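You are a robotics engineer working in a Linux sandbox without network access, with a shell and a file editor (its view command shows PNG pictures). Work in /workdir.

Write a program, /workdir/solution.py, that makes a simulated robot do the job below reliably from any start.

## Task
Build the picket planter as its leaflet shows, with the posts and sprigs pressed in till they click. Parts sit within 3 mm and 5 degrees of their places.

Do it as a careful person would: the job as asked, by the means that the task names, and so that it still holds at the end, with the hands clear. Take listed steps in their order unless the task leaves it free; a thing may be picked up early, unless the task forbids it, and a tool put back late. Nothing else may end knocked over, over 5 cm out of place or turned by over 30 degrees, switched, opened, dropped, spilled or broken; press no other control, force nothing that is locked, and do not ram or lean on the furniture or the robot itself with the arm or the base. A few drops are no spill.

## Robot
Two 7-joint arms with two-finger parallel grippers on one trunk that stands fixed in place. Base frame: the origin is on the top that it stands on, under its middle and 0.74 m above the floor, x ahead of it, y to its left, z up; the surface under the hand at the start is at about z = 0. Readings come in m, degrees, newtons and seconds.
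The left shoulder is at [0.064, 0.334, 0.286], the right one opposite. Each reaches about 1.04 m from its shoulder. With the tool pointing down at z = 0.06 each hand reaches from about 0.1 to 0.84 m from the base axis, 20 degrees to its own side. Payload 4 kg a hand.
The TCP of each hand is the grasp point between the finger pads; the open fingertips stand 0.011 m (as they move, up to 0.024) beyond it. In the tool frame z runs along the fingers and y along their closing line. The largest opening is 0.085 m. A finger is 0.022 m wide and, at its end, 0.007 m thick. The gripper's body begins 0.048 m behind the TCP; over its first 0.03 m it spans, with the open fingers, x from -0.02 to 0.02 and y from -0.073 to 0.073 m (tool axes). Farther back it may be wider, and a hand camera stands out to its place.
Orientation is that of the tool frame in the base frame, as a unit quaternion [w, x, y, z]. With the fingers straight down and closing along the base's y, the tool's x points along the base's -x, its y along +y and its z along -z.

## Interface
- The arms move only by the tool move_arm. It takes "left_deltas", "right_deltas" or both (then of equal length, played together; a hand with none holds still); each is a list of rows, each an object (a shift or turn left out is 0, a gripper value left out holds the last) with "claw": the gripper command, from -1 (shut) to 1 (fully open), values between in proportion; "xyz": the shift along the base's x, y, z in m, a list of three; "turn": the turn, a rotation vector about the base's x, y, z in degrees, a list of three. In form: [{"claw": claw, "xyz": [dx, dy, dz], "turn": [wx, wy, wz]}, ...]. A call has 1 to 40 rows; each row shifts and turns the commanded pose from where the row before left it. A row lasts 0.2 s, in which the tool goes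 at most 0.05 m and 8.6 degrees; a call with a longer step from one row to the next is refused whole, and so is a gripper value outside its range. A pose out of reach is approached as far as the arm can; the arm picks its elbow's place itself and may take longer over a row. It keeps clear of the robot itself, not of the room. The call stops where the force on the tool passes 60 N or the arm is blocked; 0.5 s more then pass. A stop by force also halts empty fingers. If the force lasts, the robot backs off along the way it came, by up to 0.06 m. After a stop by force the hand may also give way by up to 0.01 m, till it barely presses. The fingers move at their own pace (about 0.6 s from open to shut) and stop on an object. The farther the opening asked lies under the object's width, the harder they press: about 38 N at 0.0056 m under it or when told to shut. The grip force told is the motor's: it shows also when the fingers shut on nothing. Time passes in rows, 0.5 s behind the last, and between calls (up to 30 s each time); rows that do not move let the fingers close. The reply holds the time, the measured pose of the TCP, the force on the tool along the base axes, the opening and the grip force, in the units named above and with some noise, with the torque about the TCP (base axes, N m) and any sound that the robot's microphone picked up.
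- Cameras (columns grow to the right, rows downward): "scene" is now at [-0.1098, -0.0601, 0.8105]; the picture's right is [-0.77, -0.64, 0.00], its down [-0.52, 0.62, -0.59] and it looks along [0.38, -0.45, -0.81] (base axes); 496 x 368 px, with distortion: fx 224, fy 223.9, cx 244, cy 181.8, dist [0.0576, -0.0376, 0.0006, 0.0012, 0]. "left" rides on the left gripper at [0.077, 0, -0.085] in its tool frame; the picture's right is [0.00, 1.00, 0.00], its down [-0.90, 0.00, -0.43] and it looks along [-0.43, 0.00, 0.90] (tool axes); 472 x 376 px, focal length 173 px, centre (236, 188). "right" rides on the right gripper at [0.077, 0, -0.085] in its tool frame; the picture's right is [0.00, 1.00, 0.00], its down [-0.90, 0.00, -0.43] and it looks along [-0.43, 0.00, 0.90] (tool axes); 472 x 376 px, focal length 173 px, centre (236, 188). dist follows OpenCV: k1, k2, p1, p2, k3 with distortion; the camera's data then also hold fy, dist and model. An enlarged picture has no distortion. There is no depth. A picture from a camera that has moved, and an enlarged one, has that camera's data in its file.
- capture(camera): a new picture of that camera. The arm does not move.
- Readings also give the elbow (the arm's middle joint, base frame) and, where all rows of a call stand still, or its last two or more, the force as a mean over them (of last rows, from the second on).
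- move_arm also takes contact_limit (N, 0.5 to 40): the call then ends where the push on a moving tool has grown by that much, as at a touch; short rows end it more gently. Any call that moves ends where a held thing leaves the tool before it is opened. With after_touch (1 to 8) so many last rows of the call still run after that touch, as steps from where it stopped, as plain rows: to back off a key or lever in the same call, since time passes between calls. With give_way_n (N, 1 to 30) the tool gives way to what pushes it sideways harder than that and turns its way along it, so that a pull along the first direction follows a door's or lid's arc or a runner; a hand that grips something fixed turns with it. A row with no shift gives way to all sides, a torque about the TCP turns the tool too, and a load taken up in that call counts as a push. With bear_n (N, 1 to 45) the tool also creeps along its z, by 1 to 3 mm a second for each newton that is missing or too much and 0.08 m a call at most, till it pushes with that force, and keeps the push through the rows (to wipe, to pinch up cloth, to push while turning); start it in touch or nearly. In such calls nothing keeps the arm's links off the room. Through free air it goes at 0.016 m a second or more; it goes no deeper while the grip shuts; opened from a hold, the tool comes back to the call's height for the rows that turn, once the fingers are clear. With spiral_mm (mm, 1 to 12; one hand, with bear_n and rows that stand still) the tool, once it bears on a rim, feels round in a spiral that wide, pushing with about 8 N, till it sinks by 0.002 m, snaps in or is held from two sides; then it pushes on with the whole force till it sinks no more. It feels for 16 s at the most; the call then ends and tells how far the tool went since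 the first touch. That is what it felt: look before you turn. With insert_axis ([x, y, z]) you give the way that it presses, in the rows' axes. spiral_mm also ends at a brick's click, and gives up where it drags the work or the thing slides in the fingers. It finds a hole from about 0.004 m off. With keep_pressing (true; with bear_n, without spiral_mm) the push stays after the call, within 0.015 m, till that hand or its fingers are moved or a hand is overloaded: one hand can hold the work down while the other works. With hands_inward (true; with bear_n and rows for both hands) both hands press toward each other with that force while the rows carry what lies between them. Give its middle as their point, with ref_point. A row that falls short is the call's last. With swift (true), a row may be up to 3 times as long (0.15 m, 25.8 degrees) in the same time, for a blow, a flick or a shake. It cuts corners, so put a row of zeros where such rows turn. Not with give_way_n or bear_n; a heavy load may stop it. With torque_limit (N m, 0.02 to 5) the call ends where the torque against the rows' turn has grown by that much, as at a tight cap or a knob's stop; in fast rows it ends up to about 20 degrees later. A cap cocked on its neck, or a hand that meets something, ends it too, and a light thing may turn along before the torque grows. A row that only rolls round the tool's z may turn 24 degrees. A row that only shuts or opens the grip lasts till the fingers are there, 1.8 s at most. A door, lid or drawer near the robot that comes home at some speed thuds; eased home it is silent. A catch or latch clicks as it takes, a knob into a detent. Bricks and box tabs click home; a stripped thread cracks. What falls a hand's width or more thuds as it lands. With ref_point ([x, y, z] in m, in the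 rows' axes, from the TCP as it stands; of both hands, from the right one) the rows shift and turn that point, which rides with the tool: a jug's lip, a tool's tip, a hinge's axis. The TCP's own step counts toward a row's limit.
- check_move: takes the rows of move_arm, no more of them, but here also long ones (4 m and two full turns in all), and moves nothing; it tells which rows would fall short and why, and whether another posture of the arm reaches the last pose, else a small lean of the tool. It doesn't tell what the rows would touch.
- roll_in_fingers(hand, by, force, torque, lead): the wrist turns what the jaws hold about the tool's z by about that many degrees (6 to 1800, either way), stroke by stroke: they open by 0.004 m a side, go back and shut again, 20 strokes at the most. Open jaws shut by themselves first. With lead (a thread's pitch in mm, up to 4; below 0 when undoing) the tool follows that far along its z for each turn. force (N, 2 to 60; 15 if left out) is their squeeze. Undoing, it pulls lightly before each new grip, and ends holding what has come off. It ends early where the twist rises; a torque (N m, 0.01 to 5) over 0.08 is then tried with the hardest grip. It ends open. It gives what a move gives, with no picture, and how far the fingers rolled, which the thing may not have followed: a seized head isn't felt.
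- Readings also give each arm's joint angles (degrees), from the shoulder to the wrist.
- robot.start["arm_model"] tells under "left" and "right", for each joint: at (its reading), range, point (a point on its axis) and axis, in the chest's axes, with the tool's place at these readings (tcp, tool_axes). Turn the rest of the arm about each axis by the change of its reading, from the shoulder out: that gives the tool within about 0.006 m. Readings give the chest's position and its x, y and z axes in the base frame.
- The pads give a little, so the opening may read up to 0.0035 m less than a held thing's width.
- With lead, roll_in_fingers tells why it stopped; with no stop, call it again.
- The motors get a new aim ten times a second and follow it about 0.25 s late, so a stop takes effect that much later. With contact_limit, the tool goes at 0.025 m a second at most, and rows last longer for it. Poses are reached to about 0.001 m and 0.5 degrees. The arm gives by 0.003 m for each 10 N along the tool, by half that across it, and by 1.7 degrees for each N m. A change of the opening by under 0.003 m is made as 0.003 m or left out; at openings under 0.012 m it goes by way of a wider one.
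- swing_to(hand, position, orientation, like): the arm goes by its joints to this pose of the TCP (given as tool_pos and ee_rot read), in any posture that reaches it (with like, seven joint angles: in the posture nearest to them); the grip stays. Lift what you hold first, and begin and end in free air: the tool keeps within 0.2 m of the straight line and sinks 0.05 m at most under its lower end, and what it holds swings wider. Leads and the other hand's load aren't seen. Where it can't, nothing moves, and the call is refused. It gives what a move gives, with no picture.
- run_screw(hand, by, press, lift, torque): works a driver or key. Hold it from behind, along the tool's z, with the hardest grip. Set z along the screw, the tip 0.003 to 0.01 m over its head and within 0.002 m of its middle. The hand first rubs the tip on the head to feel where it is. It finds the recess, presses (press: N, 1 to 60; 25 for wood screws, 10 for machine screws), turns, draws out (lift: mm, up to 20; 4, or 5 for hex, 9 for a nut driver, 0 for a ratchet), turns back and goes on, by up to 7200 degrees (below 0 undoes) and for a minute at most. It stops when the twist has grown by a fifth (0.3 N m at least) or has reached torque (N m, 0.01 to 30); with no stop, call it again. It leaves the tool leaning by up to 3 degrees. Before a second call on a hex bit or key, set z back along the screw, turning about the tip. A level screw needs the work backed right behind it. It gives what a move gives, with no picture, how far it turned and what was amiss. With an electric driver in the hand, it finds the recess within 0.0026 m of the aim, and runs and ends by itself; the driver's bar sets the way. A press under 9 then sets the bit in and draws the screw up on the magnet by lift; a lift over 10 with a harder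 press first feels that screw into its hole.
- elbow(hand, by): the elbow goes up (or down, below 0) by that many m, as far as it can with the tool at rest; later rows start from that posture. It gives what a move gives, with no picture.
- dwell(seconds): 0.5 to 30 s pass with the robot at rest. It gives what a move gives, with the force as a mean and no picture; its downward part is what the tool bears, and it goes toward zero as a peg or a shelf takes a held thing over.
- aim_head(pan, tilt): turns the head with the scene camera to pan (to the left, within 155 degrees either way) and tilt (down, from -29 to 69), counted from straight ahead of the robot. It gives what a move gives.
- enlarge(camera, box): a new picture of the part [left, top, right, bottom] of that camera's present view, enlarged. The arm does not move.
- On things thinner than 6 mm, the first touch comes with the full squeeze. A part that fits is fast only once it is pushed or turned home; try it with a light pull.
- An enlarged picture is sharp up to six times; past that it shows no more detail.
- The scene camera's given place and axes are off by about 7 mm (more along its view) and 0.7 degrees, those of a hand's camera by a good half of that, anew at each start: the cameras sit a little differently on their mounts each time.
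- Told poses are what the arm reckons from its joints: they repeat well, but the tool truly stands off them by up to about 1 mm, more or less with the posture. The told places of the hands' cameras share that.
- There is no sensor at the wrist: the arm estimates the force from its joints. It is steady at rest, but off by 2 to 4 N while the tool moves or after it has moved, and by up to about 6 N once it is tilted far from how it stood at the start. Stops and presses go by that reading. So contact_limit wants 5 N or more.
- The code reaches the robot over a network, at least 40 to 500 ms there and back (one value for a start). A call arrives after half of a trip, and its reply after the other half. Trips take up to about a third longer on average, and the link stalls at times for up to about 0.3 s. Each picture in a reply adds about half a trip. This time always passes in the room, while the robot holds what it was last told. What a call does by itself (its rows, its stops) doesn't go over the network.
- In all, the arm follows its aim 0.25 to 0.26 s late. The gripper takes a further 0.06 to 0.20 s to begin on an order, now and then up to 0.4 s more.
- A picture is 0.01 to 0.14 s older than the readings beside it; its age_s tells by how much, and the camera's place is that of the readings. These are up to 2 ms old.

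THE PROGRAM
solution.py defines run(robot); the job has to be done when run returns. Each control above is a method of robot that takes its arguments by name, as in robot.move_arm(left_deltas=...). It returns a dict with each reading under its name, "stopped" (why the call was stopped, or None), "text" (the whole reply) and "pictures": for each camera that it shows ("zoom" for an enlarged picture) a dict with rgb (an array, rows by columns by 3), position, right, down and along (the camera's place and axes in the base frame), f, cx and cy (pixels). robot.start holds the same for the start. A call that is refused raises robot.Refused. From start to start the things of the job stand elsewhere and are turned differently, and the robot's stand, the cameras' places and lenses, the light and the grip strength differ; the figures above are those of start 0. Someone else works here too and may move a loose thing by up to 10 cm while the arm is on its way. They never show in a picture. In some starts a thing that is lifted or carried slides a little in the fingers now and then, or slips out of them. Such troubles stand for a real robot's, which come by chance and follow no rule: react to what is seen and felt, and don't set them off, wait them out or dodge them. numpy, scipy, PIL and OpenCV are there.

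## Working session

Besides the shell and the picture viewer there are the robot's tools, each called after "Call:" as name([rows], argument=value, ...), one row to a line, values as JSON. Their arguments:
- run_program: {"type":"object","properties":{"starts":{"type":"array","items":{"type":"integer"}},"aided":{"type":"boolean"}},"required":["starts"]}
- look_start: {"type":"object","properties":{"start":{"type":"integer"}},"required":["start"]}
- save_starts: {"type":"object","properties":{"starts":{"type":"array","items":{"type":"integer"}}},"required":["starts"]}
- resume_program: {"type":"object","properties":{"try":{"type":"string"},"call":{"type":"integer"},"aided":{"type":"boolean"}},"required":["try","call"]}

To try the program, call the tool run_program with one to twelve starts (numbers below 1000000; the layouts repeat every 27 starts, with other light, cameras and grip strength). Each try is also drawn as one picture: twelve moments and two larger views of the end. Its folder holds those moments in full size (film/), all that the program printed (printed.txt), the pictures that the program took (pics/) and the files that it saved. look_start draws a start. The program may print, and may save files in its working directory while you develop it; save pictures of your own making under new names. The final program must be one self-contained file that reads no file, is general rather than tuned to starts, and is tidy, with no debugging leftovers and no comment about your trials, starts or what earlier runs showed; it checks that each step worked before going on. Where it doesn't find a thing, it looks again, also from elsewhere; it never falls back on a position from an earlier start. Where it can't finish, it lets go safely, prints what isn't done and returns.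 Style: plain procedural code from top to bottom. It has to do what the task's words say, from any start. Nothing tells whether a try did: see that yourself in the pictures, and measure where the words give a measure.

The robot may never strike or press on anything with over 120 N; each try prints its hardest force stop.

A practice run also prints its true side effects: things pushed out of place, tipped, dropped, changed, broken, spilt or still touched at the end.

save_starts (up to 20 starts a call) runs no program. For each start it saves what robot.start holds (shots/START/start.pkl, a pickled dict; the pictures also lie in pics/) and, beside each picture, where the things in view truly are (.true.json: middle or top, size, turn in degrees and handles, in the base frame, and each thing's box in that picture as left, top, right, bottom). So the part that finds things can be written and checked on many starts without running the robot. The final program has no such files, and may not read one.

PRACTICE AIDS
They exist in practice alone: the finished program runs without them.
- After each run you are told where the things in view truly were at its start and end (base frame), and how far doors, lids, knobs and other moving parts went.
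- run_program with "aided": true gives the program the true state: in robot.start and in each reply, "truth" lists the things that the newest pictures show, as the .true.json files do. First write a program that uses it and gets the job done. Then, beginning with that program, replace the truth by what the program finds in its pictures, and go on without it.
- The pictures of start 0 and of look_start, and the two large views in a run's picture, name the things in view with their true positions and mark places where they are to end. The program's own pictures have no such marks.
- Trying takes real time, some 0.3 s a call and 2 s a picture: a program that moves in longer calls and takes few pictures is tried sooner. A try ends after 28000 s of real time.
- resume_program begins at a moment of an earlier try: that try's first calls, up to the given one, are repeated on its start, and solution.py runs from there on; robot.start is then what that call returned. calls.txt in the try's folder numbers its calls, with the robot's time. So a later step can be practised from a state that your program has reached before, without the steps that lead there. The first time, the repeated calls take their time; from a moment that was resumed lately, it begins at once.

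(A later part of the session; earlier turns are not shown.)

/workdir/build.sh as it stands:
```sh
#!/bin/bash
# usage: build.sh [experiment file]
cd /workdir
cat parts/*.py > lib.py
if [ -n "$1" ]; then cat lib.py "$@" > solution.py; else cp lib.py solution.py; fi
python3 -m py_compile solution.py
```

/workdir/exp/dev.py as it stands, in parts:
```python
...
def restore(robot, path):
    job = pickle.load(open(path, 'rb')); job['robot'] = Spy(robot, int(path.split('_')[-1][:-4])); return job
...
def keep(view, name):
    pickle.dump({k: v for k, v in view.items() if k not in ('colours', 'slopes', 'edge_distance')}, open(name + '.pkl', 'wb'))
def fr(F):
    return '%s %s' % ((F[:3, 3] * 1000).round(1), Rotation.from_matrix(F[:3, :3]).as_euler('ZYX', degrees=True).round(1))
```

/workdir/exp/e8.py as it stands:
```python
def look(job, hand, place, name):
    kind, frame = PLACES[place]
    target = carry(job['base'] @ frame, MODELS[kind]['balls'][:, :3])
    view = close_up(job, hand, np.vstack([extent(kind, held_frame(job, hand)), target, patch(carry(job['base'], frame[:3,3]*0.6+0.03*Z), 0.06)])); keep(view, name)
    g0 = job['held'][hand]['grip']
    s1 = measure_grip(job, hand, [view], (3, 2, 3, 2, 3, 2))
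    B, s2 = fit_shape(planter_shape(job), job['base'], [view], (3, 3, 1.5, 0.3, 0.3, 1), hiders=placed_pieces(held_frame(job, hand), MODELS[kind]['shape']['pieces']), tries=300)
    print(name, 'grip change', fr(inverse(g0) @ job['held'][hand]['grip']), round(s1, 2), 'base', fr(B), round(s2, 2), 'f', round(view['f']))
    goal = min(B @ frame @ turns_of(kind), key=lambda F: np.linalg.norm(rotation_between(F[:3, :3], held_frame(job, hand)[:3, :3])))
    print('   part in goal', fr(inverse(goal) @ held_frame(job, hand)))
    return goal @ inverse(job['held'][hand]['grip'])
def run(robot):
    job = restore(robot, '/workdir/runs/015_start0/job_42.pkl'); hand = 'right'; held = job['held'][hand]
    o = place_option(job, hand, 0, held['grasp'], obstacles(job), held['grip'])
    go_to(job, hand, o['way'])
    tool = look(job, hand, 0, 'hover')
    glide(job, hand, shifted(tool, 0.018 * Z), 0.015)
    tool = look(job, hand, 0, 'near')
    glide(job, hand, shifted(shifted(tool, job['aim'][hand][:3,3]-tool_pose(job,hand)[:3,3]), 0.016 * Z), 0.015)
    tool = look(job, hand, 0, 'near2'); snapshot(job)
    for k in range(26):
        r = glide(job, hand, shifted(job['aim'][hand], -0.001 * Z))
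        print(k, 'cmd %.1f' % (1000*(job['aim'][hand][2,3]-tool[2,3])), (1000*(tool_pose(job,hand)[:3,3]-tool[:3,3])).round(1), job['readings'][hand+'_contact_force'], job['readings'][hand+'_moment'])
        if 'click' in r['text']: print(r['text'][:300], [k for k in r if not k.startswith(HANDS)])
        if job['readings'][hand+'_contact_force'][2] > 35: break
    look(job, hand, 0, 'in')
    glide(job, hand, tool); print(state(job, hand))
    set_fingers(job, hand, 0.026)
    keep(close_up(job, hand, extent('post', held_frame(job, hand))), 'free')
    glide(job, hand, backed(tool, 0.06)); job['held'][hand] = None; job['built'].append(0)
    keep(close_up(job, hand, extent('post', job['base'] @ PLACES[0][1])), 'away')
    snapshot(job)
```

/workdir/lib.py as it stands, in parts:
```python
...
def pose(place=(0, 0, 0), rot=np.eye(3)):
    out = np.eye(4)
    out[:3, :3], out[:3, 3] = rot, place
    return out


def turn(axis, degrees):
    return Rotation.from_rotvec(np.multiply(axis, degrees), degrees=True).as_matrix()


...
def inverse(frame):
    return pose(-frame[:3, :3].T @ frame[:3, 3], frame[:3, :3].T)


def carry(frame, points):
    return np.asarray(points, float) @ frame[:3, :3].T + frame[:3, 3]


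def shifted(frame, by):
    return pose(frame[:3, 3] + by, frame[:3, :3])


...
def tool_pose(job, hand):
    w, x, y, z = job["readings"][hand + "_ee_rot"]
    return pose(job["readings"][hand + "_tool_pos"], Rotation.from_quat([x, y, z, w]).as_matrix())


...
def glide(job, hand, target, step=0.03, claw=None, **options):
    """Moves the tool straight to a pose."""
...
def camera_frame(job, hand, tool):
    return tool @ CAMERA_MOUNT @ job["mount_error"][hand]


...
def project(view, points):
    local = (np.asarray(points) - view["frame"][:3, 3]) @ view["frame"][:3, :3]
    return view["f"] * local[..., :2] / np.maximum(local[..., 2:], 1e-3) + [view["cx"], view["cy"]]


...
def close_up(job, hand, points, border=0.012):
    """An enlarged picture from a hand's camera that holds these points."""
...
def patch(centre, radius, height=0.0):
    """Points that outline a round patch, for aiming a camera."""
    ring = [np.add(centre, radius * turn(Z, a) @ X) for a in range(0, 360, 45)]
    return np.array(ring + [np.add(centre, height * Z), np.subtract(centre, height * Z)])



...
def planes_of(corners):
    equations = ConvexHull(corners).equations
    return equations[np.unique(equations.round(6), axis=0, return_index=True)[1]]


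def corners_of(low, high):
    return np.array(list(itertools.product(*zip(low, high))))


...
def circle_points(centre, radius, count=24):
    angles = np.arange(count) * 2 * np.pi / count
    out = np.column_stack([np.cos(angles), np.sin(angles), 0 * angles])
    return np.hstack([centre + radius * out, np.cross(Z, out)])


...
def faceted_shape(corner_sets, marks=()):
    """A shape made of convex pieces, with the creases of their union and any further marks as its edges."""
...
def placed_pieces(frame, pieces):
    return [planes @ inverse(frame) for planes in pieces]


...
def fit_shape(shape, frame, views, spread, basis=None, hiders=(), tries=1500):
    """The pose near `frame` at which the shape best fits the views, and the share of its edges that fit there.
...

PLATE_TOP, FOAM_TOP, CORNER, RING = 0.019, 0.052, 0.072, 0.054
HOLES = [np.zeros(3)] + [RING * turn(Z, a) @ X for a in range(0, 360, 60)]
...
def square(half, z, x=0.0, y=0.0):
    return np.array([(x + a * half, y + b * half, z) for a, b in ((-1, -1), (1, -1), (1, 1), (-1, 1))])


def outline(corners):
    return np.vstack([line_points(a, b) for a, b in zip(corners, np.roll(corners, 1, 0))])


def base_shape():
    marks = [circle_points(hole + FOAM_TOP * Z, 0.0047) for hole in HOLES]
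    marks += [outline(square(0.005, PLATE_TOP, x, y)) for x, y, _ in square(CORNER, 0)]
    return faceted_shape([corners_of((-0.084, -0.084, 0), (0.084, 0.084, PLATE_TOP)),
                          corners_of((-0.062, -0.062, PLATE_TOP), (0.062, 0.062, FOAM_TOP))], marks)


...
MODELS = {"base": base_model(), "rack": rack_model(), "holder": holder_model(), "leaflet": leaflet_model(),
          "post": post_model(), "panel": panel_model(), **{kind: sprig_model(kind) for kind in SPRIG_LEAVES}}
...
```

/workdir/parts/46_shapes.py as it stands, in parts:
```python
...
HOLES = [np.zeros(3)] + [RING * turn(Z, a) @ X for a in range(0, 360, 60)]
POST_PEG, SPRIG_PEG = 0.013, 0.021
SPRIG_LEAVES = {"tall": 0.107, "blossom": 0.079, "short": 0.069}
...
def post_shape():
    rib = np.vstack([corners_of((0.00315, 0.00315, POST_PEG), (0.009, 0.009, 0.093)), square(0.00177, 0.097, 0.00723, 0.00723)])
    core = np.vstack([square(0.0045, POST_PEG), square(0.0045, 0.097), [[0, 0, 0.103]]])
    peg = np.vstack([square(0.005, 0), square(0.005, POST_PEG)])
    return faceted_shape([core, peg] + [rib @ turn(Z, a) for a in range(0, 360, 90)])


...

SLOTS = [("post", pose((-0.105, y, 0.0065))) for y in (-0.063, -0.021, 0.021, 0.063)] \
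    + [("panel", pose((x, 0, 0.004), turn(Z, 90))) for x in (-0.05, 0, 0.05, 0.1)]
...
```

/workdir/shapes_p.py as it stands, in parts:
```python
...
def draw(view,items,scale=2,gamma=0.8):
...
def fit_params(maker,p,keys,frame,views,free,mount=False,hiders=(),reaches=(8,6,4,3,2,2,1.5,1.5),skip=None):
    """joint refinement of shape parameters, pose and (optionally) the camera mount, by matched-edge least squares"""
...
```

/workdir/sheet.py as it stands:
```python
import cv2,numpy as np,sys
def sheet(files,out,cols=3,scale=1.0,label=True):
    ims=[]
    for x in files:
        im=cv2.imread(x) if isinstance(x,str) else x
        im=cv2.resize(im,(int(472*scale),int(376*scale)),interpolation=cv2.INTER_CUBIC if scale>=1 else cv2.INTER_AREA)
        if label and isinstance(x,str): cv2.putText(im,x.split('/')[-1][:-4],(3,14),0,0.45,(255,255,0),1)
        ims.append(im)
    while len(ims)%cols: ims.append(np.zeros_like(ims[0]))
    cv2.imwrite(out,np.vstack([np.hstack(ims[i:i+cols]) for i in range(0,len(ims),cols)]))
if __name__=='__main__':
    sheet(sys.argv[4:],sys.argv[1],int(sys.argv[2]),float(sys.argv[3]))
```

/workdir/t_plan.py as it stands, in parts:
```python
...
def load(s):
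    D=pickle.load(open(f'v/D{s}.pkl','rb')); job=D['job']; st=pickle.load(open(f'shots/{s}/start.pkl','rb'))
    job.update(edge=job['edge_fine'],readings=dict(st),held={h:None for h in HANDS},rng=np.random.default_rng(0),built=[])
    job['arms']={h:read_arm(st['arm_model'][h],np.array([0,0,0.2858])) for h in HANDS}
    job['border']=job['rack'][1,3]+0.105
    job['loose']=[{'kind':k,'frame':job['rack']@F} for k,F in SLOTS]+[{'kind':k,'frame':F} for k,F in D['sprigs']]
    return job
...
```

View /workdir/v/a.png

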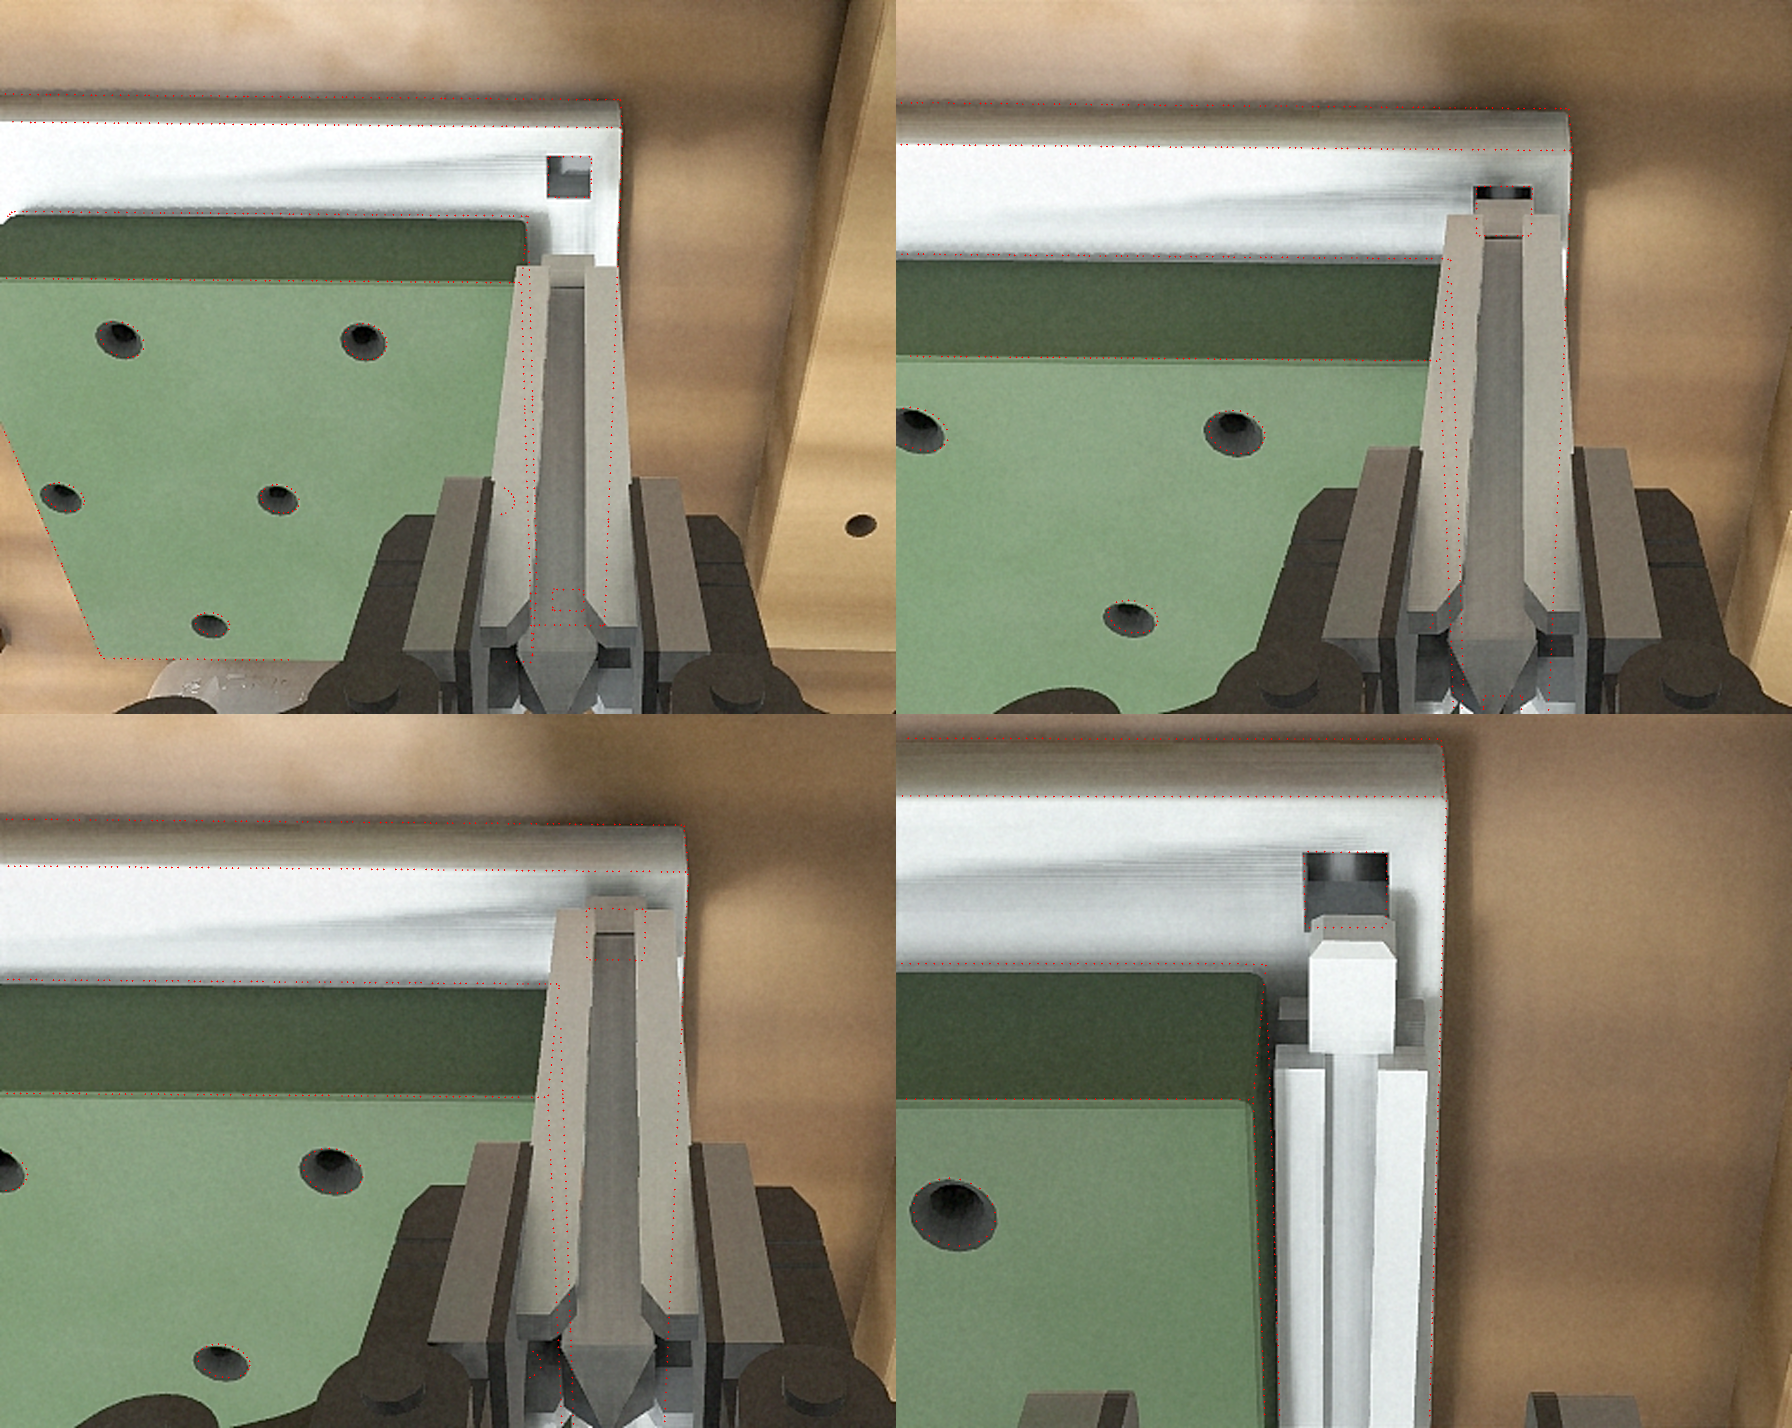

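```bash
cd /workdir && cat > t_b3.py <<'EOF'
from lib import *
from shapes_p import draw, fit_params
from sheet import sheet
import pickle
def bev(half,lo,hi,b0,b1): return np.vstack([square(half-b0,lo),square(half,lo+b0),square(half,hi-b1),square(half-b1,hi)])
def maker(p):
    marks=[circle_points(h*p['ring']/RING+p['top']*Z,p['hr']) for h in HOLES]
    marks+=[outline(square(p['sock'],p['plate'],x,y)) for x,y,_ in square(p['corner'],0)]
    return faceted_shape([corners_of((-p['ph'],-p['ph'],p['p0']),(p['ph'],p['ph'],p['plate'])),
       np.vstack([square(p['fh'],p['f0']),square(p['fh'],p['top']-p['b']),square(p['fh']-p['b'],p['top'])])],marks)
p0=dict(ring=.054,top=.052,hr=.0047,sock=.0052,plate=.019,corner=.072,ph=.084,p0=.0008,fh=.062,f0=.0202,b=.001)
d='runs/016_start0/'
job=pickle.load(open(d+'job_49.pkl','rb')); V=[pickle.load(open(d+n+'.pkl','rb')) for n in ('hover','near','in','away')]
post=MODELS['post']['shape']['pieces']
for v in V[:3]: v['hiders']=placed_pieces(v['frame']@inverse(camera_frame(job,'right',np.eye(4)))@job['held']['right']['grip'],post)
V[3]['hiders']=[planes_of(carry(job['base'],corners_of((-.085,-.07,.019),(-.061,.05,.04)))),planes_of(carry(job['base'],corners_of((.061,-.07,.019),(.085,.05,.04))))]
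B=job['base']
for s in (0,1,3,7,9,13,21,23):
    D=pickle.load(open(f'v/D{s}.pkl','rb'))
    for v in D['left']+D['right']:
        v['frame']=B@inverse(D['job']['base'])@v['frame']; V.append(v)
p=p0
for it in range(4):
    sh=maker(p); W=[]
    for v in V:
        F,s=fit_shape(sh,B,[v],(1.5,1.5,1.5,.6,.6,.6),tries=30)
        if s>0.6: W.append(dict(v,frame=B@inverse(F)@v['frame']))
    print(len(W),end=' ')
    p,_,_=fit_params(maker,p,['top','hr','sock','corner','ph','p0','fh','f0','b'],B,W,[0,1,2],reaches=(2,1.5,1.5))
sh=maker(p); ims=[]
for v in V[:4]:
    F,s=fit_shape(sh,B,[v],(3,3,1.5,.3,.3,1),tries=300); print((F[:3,3]*1000).round(1),s)
    ims.append(draw(v,[(sh,F)],3))
sheet(ims,'v/a.png',2,1.9)
EOF
python3 t_b3.py 2>&1 | sed 's/np.float64//g'
```

```text
52 {'ring': 54.0, 'top': (52.32), 'hr': (4.65), 'sock': (4.89), 'plate': 19.0, 'corner': (71.88), 'ph': (84.09), 'p0': (1.56), 'fh': (61.91), 'f0': (20.58), 'b': (0.75)} n 36914 med 0.16 pose [ 2.193e+02 -3.679e+02 -3.000e-01] [91.7  0.   0. ]
52 {'ring': 54.0, 'top': (52.4), 'hr': (4.64), 'sock': (4.89), 'plate': 19.0, 'corner': (71.89), 'ph': (84.1), 'p0': (1.66), 'fh': (61.89), 'f0': (20.69), 'b': (0.72)} n 36850 med 0.15 pose [ 2.193e+02 -3.680e+02 -1.000e-01] [91.7  0.   0. ]
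52 {'ring': 54.0, 'top': (52.44), 'hr': (4.64), 'sock': (4.89), 'plate': 19.0, 'corner': (71.9), 'ph': (84.1), 'p0': (1.67), 'fh': (61.88), 'f0': (20.71), 'b': (0.73)} n 36870 med 0.15 pose [ 219.3 -368.    -0. ] [91.7  0.   0. ]
52 {'ring': 54.0, 'top': (52.47), 'hr': (4.64), 'sock': (4.89), 'plate': 19.0, 'corner': (71.9), 'ph': (84.09), 'p0': (1.65), 'fh': (61.87), 'f0': (20.71), 'b': (0.73)} n 36870 med 0.15 pose [ 219.3 -368.    -0. ] [91.7  0.   0. ]
[ 2.194e+02 -3.676e+02  3.000e-01] 0.7452667814113597
[ 219.4 -367.6    0.5] 0.8364779874213837
[ 2.196e+02 -3.678e+02  2.000e-01] 0.8177874186550976
[ 218.9 -368.    -0.4] 0.855036855036855
```

```bash
cd /workdir && python3 - <<'EOF'
s=open('parts/46_shapes.py').read()
s=s.replace("PLATE_TOP, FOAM_TOP, CORNER, RING = 0.019,","PLATE_TOP, FOAM_TOP, CORNER, RING = 0.0185,")
s=s.replace("FOAM_TOP * Z, 0.0047)","FOAM_TOP * Z, 0.00465)")
s=s.replace("""    return faceted_shape([corners_of((-0.084, -0.084, 0), (0.084, 0.084, PLATE_TOP)),
                          corners_of((-0.062, -0.062, PLATE_TOP), (0.062, 0.062, FOAM_TOP))], marks)""","""    foam = np.vstack([square(0.0619, 0.0202), square(0.0619, FOAM_TOP - 0.0007), square(0.0612, FOAM_TOP)])
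    return faceted_shape([corners_of((-0.084, -0.084, 0.0012), (0.084, 0.084, PLATE_TOP)), foam], marks)""")
open('parts/46_shapes.py','w').write(s)
EOF
./build.sh; cat > t_peg2.py <<'EOF'
from lib import *
from shapes_p import draw, fit_params
from sheet import sheet
import pickle
d='runs/015_start0/'
job=pickle.load(open(d+'job_42.pkl','rb')); V=[pickle.load(open(d+n+'.pkl','rb')) for n in ('held','side1','side2','side3')]
G=tool_pose(job,'right')@job['held']['right']['grip']
def maker(p):
    rib = np.vstack([corners_of((p['inner'], p['inner'], p['peg']), (p['o'], p['o'], p['cut'])), square(0.00177, p['rt'], 0.00723, 0.00723)])
    core = np.vstack([square(p['c'], p['peg']), square(p['c'], p['ct']), [[0, 0, p['apex']]]])
    peg = np.vstack([square(p['pe'], p['ze']), square(p['ph'], p['z0']), square(p['ph'], p['peg'])])
    return faceted_shape([core, peg] + [rib @ turn(Z, a) for a in range(0, 360, 90)])
p=dict(inner=0.0031,o=0.009,cut=0.093,rt=0.097,c=0.0045,ct=0.097,peg=0.013,ph=0.005,z0=0.0015,pe=.0035,ze=-0.0003,apex=.103)
sh=maker(p)
for v in V:
    F,s=fit_shape(sh,G,[v],(2,2,2,1,1,1)); print(s,(inverse(G)@F)[:3,3]*1000)
    v['frame']=G@inverse(F)@v['frame']
L=pose((0.2935,-0.4385,0.028),turn(Z,181.7)@turn(Y,90))
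for n in('free','away'):
    v=pickle.load(open('runs/016_start0/'+n+'.pkl','rb')); F,s=fit_shape(sh,L,[v],(3,3,5,2,2,2),tries=3000); print(s,F[:3,3]); v['frame']=G@inverse(F)@v['frame']; V.append(v)
p,F,E=fit_params(maker,p,['ph','z0','pe','ze','inner','o','cut','rt','c','ct','apex'],G,V,[0,1,2,3,4,5],reaches=(4,3,2,2,1.5))
ims=[]
for v in V:
    im=draw(v,[(maker(p),F)],6); c=(project(v,carry(F,[0,0,.008]))*6).astype(int); im=cv2.copyMakeBorder(im,300,300,300,300,0); ims.append(im[c[1]+300-250:c[1]+300+250,c[0]+300-300:c[0]+300+300])
sheet(ims,'v/a.png',3,1.2)
EOF
python3 t_peg2.py | sed 's/np.float64//g'
```

```text
0.6836158192090396 [ 0.31226649  0.36241733 -0.37153438]
0.8473053892215568 [ 1.03774003  0.24910235 -0.71894738]
0.8776470588235294 [-1.78889989 -1.21619334 -0.86742851]
0.7682926829268293 [ 0.68491999  0.42095249 -0.01406519]
0.8 [ 0.29338437 -0.43869135  0.0305637 ]
0.8297213622291022 [ 0.29334432 -0.43878587  0.02988859]
{'inner': (3.11), 'o': (9.02), 'cut': (92.25), 'rt': (96.3), 'c': (4.58), 'ct': (96.17), 'peg': 13.0, 'ph': (5.04), 'z0': (0.63), 'pe': (3.57), 'ze': (-0.95), 'apex': (103.38)} n 1826 med 0.14 pose [122.3 -95.5 167.2] [-1.64  0.24 -0.31]
```

View /workdir/v/a.png

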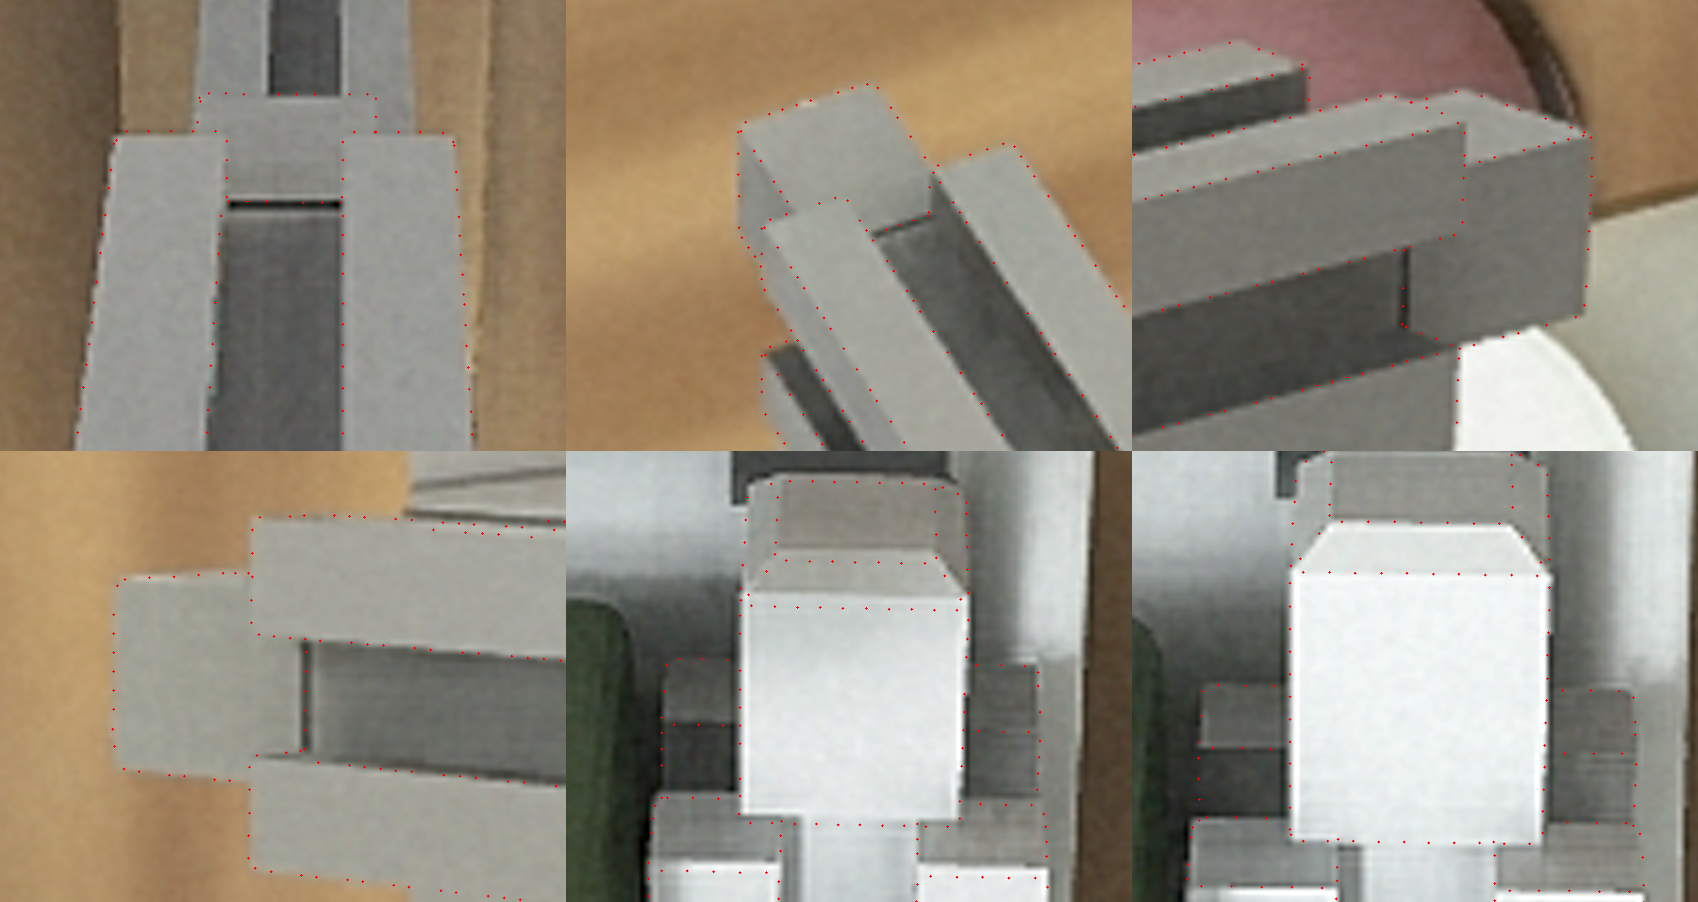

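```bash
cd /workdir && python3 - <<'EOF'
s=open('parts/46_shapes.py').read()
s=s.replace("POST_PEG, SPRIG_PEG = 0.013, 0.021","POST_PEG, SPRIG_PEG = 0.014, 0.021")
s=s.replace("peg = np.vstack([square(0.005, 0), square(0.005, POST_PEG)])","peg = np.vstack([square(0.0035, 0), square(0.005, 0.0015), square(0.005, POST_PEG)])")
s=s.replace("pose((-0.105, y, 0.0065))","pose((-0.105, y, 0.006))")
s=s.replace("corners_of((0.00315, 0.00315, POST_PEG), (0.009, 0.009, 0.093)), square(0.00177, 0.097, 0.00723, 0.00723)","corners_of((0.0031, 0.0031, POST_PEG), (0.009, 0.009, 0.0932)), square(0.00177, 0.0972, 0.00723, 0.00723)")
s=s.replace("square(0.0045, POST_PEG), square(0.0045, 0.097), [[0, 0, 0.103]]","square(0.00455, POST_PEG), square(0.00455, 0.0971), [[0, 0, 0.1042]]")
open('parts/46_shapes.py','w').write(s)
s=open('exp/e8.py').read()
s=s.replace("    print('   part in goal'","    print('   aim-meas', fr(inverse(tool_pose(job,hand))@job['aim'][hand]), ((job['aim'][hand]-tool_pose(job,hand))[:3,3]*1000).round(1))\n    print('   part in goal'")
s=s.replace("glide(job, hand, shifted(shifted(tool, job['aim'][hand][:3,3]-tool_pose(job,hand)[:3,3]), 0.016 * Z), 0.015)","glide(job, hand, shifted(tool, 0.017 * Z), 0.015)")
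s=s.replace("range(26)","range(30)").replace("> 35: break","> 42: break")
open('exp/e8.py','w').write(s)
EOF
./build.sh exp/dev.py exp/e8.py
```

```text
(no output)
```

Call:
resume_program(try="015_start0", call=42, aided=true)

```text
start 0: the program ran to its end; ended at 126 s after 43 calls; force stops 0; side effects: none; picture: runs/017_start0/film.png
truly, at the start (base frame, m): planter base middle [0.22, -0.368, 0.026], turned -88.0 degrees; fence panel middle [0.177, -0.16, 0.053], turned -92.0 degrees; fence panel middle [0.227, -0.162, 0.053], turned -92.0 degrees; fence panel middle [0.277, -0.163, 0.053], turned -92.0 degrees; fence panel middle [0.327, -0.165, 0.053], turned -92.0 degrees; corner post middle [0.124, -0.095, 0.058], turned -92.0 degrees; corner post middle [0.122, -0.137, 0.058], turned -92.0 degrees; corner post middle [0.121, -0.179, 0.058], turned -92.0 degrees; corner post middle [0.12, -0.221, 0.058], turned -92.0 degrees; tall mandarin sprig middle [0.426, -0.255, 0.017], turned 169.0 degrees; blossom sprig middle [0.24, -0.643, 0.018], turned 85.0 degrees; blossom sprig middle [0.035, -0.521, 0.018], turned -148.0 degrees; short mandarin sprig middle [0.373, -0.368, 0.025], turned -14.0 degrees; short mandarin sprig middle [0.374, -0.663, 0.025], turned 57.0 degrees; short mandarin sprig middle [0.458, -0.57, 0.025], turned -17.0 degrees; short mandarin sprig middle [0.465, -0.361, 0.025], turned -48.0 degrees
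truly, at the end (base frame, m): planter base middle [0.22, -0.368, 0.026], turned -88.0 degrees; fence panel middle [0.177, -0.16, 0.053], turned -92.0 degrees; fence panel middle [0.227, -0.162, 0.053], turned -92.0 degrees; fence panel middle [0.277, -0.163, 0.053], turned -92.0 degrees; fence panel middle [0.327, -0.165, 0.053], turned -92.0 degrees; corner post middle [0.294, -0.438, 0.057], turned -178.0 degrees; corner post middle [0.122, -0.137, 0.058], turned -92.0 degrees; corner post middle [0.121, -0.179, 0.058], turned -92.0 degrees; corner post middle [0.12, -0.221, 0.058], turned -92.0 degrees; tall mandarin sprig middle [0.426, -0.255, 0.017], turned 169.0 degrees; blossom sprig middle [0.24, -0.643, 0.018], turned 85.0 degrees; blossom sprig middle [0.035, -0.521, 0.018], turned -148.0 degrees; short mandarin sprig middle [0.373, -0.368, 0.025], turned -14.0 degrees; short mandarin sprig middle [0.374, -0.663, 0.025], turned 57.0 degrees; short mandarin sprig middle [0.458, -0.57, 0.025], turned -17.0 degrees; short mandarin sprig middle [0.465, -0.361, 0.025], turned -48.0 degrees
0.79 base [ 219.4 -368.     0.9] [91.7  0.   0.1] 0.84 f 570
   aim-meas [ 0.2  0.2 -0.2] [ 0.1 -0.1 -0.3] [ 0.2 -0.2  0.1]
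   part in goal [-0.4 -0.5 17. ] [-0.1  0.2  0. ]
== snapshot job_49.pkl 
0 cmd 16.2 [-0.7  0.  16.1] [1.2, 0.0, 1.4] [-0.04, 0.14, 0.07]
1 cmd 15.2 [ 0.2 -0.9 14.9] [1.0, 0.4, 0.8] [-0.15, 0.13, 0.04]
2 cmd 14.2 [-0.8  0.2 14. ] [1.2, -0.4, 1.1] [-0.01, 0.15, -0.02]
3 cmd 13.2 [-0.2 -0.8 13.4] [0.8, -0.6, 1.1] [-0.01, 0.09, -0.06]
4 cmd 12.2 [-0.4 -0.3 12.2] [1.1, -0.5, 1.4] [-0.02, 0.14, -0.08]
5 cmd 11.2 [-0.5 -0.4 11.2] [0.8, -0.4, 1.4] [-0.08, 0.1, -0.06]
6 cmd 10.2 [-0.3  0.   9.9] [0.6, 0.0, 1.4] [-0.14, 0.09, 0.01]
7 cmd 9.2 [-0.5 -0.1  8.9] [-0.1, 0.1, 1.2] [-0.14, -0.02, -0.01]
8 cmd 8.2 [-0.5 -0.3  7.6] [0.0, 0.2, 1.5] [-0.14, 0.0, 0.02]
9 cmd 7.2 [-0.5 -0.1  6.8] [0.1, -0.1, 1.5] [-0.08, -0.01, 0.0]
10 cmd 6.2 [-0.4 -0.1  6.9] [-0.1, -0.3, 1.6] [-0.05, -0.04, 0.0]
11 cmd 5.2 [-0.7 -0.1  5.7] [0.4, -0.1, 1.9] [-0.07, 0.04, -0.01]
12 cmd 4.2 [-0.3 -0.2  4.5] [1.0, 0.1, 2.0] [-0.06, 0.11, 0.02]
13 cmd 3.2 [-0.3  0.   3. ] [0.6, 0.6, 1.3] [-0.15, 0.07, 0.07]
14 cmd 2.2 [-0.3 -0.2  2.1] [0.0, 0.0, 1.8] [0.0, 0.01, 0.01]
15 cmd 1.2 [-0.4 -0.1  1.1] [0.3, -0.2, 2.3] [-0.02, 0.05, 0.06]
16 cmd 0.2 [-0.3 -0.1  1.1] [0.3, 0.2, 4.7] [-0.06, 0.09, 0.07]
17 cmd -0.8 [-0.1 -0.2  1. ] [-0.1, 0.2, 8.0] [-0.05, 0.11, 0.07]
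18 cmd -1.8 [ 0.1 -0.2  1. ] [-0.3, 0.3, 10.5] [-0.03, 0.17, 0.07]
19 cmd -2.8 [ 0.3 -0.3  1.1] [-0.8, 0.5, 13.5] [-0.02, 0.18, 0.07]
20 cmd -3.8 [ 0.4 -0.3  1. ] [-1.2, 0.4, 16.1] [0.01, 0.23, 0.06]
21 cmd -4.8 [ 0.4 -0.3  1. ] [-1.0, 0.5, 16.0] [-0.01, 0.25, 0.06]
22 cmd -5.8 [ 0.5 -0.4  1. ] [-1.5, 0.7, 18.9] [-0.01, 0.26, 0.07]
23 cmd -6.8 [ 0.5 -0.4  0.9] [-1.8, 0.7, 21.4] [0.01, 0.29, 0.06]
24 cmd -7.8 [ 0.3  0.  -0.4] [-1.7, 1.6, 23.5] [0.0, 0.31, 0.07]
25 cmd -8.8 [ 0.2 -0.1 -0.4] [-1.1, 2.5, 24.5] [0.03, 0.26, 0.07]
26 cmd -9.8 [ 0.3  0.  -0.4] [-2.2, 1.4, 27.0] [0.0, 0.33, 0.11]
27 cmd -10.8 [ 0.3  0.  -0.4] [-3.0, 1.5, 30.0] [-0.02, 0.28, 0.13]
28 cmd -11.8 [ 0.2  0.  -0.4] [-3.4, 1.5, 33.1] [-0.02, 0.28, 0.12]
29 cmd -12.8 [ 0.2  0.  -0.4] [-4.0, 1.7, 35.7] [-0.01, 0.27, 0.11]
in grip change [-0.4 -0.   0.2] [ 0.   0.3 -0.4] 0.76 base [ 219.9 -367.9    0.9] [91.7 -0.   0. ] 0.81 f 564
   aim-meas [ 1.7  0.1 12.4] [-0.1  0.   0.1] [ -0.5  -0.2 -12.5]
   part in goal [-0.1 -0.5 -0.3] [-0.1  0.1 -0.6]
right [0.2955, -0.4375, 0.1003] op 0.0180 gf 38 F [0.7, 0.4, 2.1] M [-0.11, 0.11, 0.08]
== snapshot job_85.pkl
```

```bash
cd /workdir && head -12 runs/017_start0/printed.txt | cut -c1-200; grep -n -i "click\|sound\|hear" runs/017_start0/printed.txt runs/016_start0/printed.txt runs/017_start0/calls.txt | head
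cat > exp/e9.py <<'EOF'
def run(robot):
    job = restore(robot, '/workdir/runs/017_start0/job_49.pkl'); hand = 'right'
    glide(job, hand, shifted(job['aim'][hand], -0.015 * Z), 0.003)
    for k in range(9):
        r = glide(job, hand, shifted(job['aim'][hand], -0.002 * Z), 0.001)
        print(k, tool_pose(job,hand)[:3,3], job['readings'][hand+'_contact_force'], [l for l in r['text'].splitlines() if not l.startswith(('left','right_','chest','head','right joints'))], {k:r[k] for k in r if not k.startswith(('left','right','chest','head','text','truth'))})
    glide(job, hand, shifted(tool_pose(job,hand), 0.0 * Z), 0.003)
    for k in range(6):
        r = glide(job, hand, shifted(job['aim'][hand], 0.002 * Z), 0.001)
        print(k, tool_pose(job,hand)[:3,3], job['readings'][hand+'_contact_force'], [l for l in r['text'].splitlines() if not l.startswith(('left','right_','chest','head','right joints'))])
    keep(close_up(job, hand, patch(carry(job['base'],[0,0,0.03]),0.1)),'pulled')
    print([(t['name'],t['centre'],t['tilt']) for t in job['robot'].truth if 'post' in t['name'] or 'base' in t['name']])
EOF
./build.sh exp/dev.py exp/e9.py
```

```text
hover grip change [ 0.3 -0.4 -2.2] [-0.  -0.  -0.3] 0.81 base [ 219.4 -367.9    0.9] [91.7  0.1  0. ] 0.83 f 511
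   aim-meas [-0.2 -0.  -0.1] [ 0.2 -0.1 -0.1] [-0.2  0.   0.1]
   part in goal [ 0.2 -0.1 56.7] [ 0.1  0.2 -0.2]
near grip change [-0.6  0.4 -0.3] [-0.1  0.1  0.2] 0.81 base [ 219.6 -367.8    1. ] [91.7 -0.   0.1] 0.85 f 566
   aim-meas [-0.  -0.3 -0. ] [ 0.2  0.2 -0.1] [-0.   0.3  0. ]
   part in goal [-0.3 -0.2 17.9] [0.  0.2 0.1]
near2 grip change [ 0.5 -0.7  0.1] [-0.1 -0.1 -0.1] 0.79 base [ 219.4 -368.     0.9] [91.7  0.   0.1] 0.84 f 570
   aim-meas [ 0.2  0.2 -0.2] [ 0.1 -0.1 -0.3] [ 0.2 -0.2  0.1]
   part in goal [-0.4 -0.5 17. ] [-0.1  0.2  0. ]
== snapshot job_49.pkl 
0 cmd 16.2 [-0.7  0.  16.1] [1.2, 0.0, 1.4] [-0.04, 0.14, 0.07]
1 cmd 15.2 [ 0.2 -0.9 14.9] [1.0, 0.4, 0.8] [-0.15, 0.13, 0.04]
```

Call:
resume_program(try="017_start0", call=49, aided=true)

```text
start 0: the program ran to its end; ended at 119 s after 18 calls; force stops 0; side effects: pp post0 is still touched; picture: runs/018_start0/film.png
truly, at the start (base frame, m): planter base middle [0.22, -0.368, 0.026], turned -88.0 degrees; fence panel middle [0.177, -0.16, 0.053], turned -92.0 degrees; fence panel middle [0.227, -0.162, 0.053], turned -92.0 degrees; fence panel middle [0.277, -0.163, 0.053], turned -92.0 degrees; fence panel middle [0.327, -0.165, 0.053], turned -92.0 degrees; corner post middle [0.124, -0.095, 0.058], turned -92.0 degrees; corner post middle [0.122, -0.137, 0.058], turned -92.0 degrees; corner post middle [0.121, -0.179, 0.058], turned -92.0 degrees; corner post middle [0.12, -0.221, 0.058], turned -92.0 degrees; tall mandarin sprig middle [0.426, -0.255, 0.017], turned 169.0 degrees; blossom sprig middle [0.24, -0.643, 0.018], turned 85.0 degrees; blossom sprig middle [0.035, -0.521, 0.018], turned -148.0 degrees; short mandarin sprig middle [0.373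, -0.368, 0.025], turned -14.0 degrees; short mandarin sprig middle [0.374, -0.663, 0.025], turned 57.0 degrees; short mandarin sprig middle [0.458, -0.57, 0.025], turned -17.0 degrees; short mandarin sprig middle [0.465, -0.361, 0.025], turned -48.0 degrees
truly, at the end (base frame, m): planter base middle [0.222, -0.37, 0.032], turned -88.0 degrees; fence panel middle [0.177, -0.16, 0.053], turned -92.0 degrees; fence panel middle [0.227, -0.162, 0.053], turned -92.0 degrees; fence panel middle [0.277, -0.163, 0.053], turned -92.0 degrees; fence panel middle [0.327, -0.165, 0.053], turned -92.0 degrees; corner post middle [0.295, -0.439, 0.067], turned -178.0 degrees; corner post middle [0.122, -0.137, 0.058], turned -92.0 degrees; corner post middle [0.121, -0.179, 0.058], turned -92.0 degrees; corner post middle [0.12, -0.221, 0.058], turned -92.0 degrees; tall mandarin sprig middle [0.426, -0.255, 0.017], turned 169.0 degrees; blossom sprig middle [0.24, -0.643, 0.018], turned 85.0 degrees; blossom sprig middle [0.035, -0.521, 0.018], turned -148.0 degrees; short mandarin sprig middle [0.373, -0.368, 0.025], turned -14.0 degrees; short mandarin sprig middle [0.374, -0.663, 0.025], turned 57.0 degrees; short mandarin sprig middle [0.458, -0.57, 0.025], turned -17.0 degrees; short mandarin sprig middle [0.465, -0.361, 0.025], turned -48.0 degrees
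0 [ 0.2954 -0.4378  0.1026] [-0.2, 0.1, 6.8] ['time: 101.2'] {'stopped': None, 'time': 101.2, 'pictures': {}}
1 [ 0.2955 -0.4379  0.1025] [-0.7, 0.4, 12.4] ['time: 102.4'] {'stopped': None, 'time': 102.4, 'pictures': {}}
2 [ 0.2957 -0.438   0.1024] [-1.3, 0.5, 18.1] ['time: 103.7'] {'stopped': None, 'time': 103.7, 'pictures': {}}
3 [ 0.2956 -0.4376  0.1015] [-2.3, 1.4, 20.8] ['time: 104.9', 'heard: snap'] {'stopped': None, 'time': 104.9, 'heard': 'snap', 'pictures': {}}
4 [ 0.2957 -0.4376  0.1015] [-2.9, 0.9, 26.5] ['time: 106.1'] {'stopped': None, 'time': 106.1, 'pictures': {}}
5 [ 0.2957 -0.4376  0.1015] [-4.1, 1.2, 31.9] ['time: 107.3'] {'stopped': None, 'time': 107.3, 'pictures': {}}
6 [ 0.2957 -0.4377  0.1005] [-4.4, 1.1, 35.6] ['time: 108.5'] {'stopped': None, 'time': 108.5, 'pictures': {}}
7 [ 0.2962 -0.4376  0.0937] [-0.6, 2.6, 22.2] ['time: 109.7'] {'stopped': None, 'time': 109.7, 'pictures': {}}
8 [ 0.2962 -0.4375  0.0937] [-1.6, 1.2, 29.5] ['time: 110.8'] {'stopped': None, 'time': 110.8, 'pictures': {}}
0 [ 0.2962 -0.4375  0.0937] [0.7, -0.5, -1.2] ['time: 113.2']
1 [ 0.2958 -0.4375  0.0956] [0.4, 0.7, -3.8] ['time: 114.4']
2 [ 0.2958 -0.4378  0.0981] [0.3, 1.8, -5.5] ['time: 115.6']
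3 [ 0.296  -0.438   0.0997] [-0.2, 1.7, -6.1] ['time: 116.8']
4 [ 0.2963 -0.4378  0.1025] [-0.5, 0.6, -6.5] ['time: 118.0']
5 [ 0.2965 -0.438   0.1041] [-0.3, 0.1, -6.6] ['time: 119.2']
[('planter base', [0.222, -0.37, 0.032], 3), ('corner post', [0.295, -0.439, 0.067], 3), ('corner post', [0.122, -0.137, 0.058], 0), ('corner post', [0.121, -0.179, 0.058], 0), ('corner post', [0.12, -0.221, 0.058], 0)]
```

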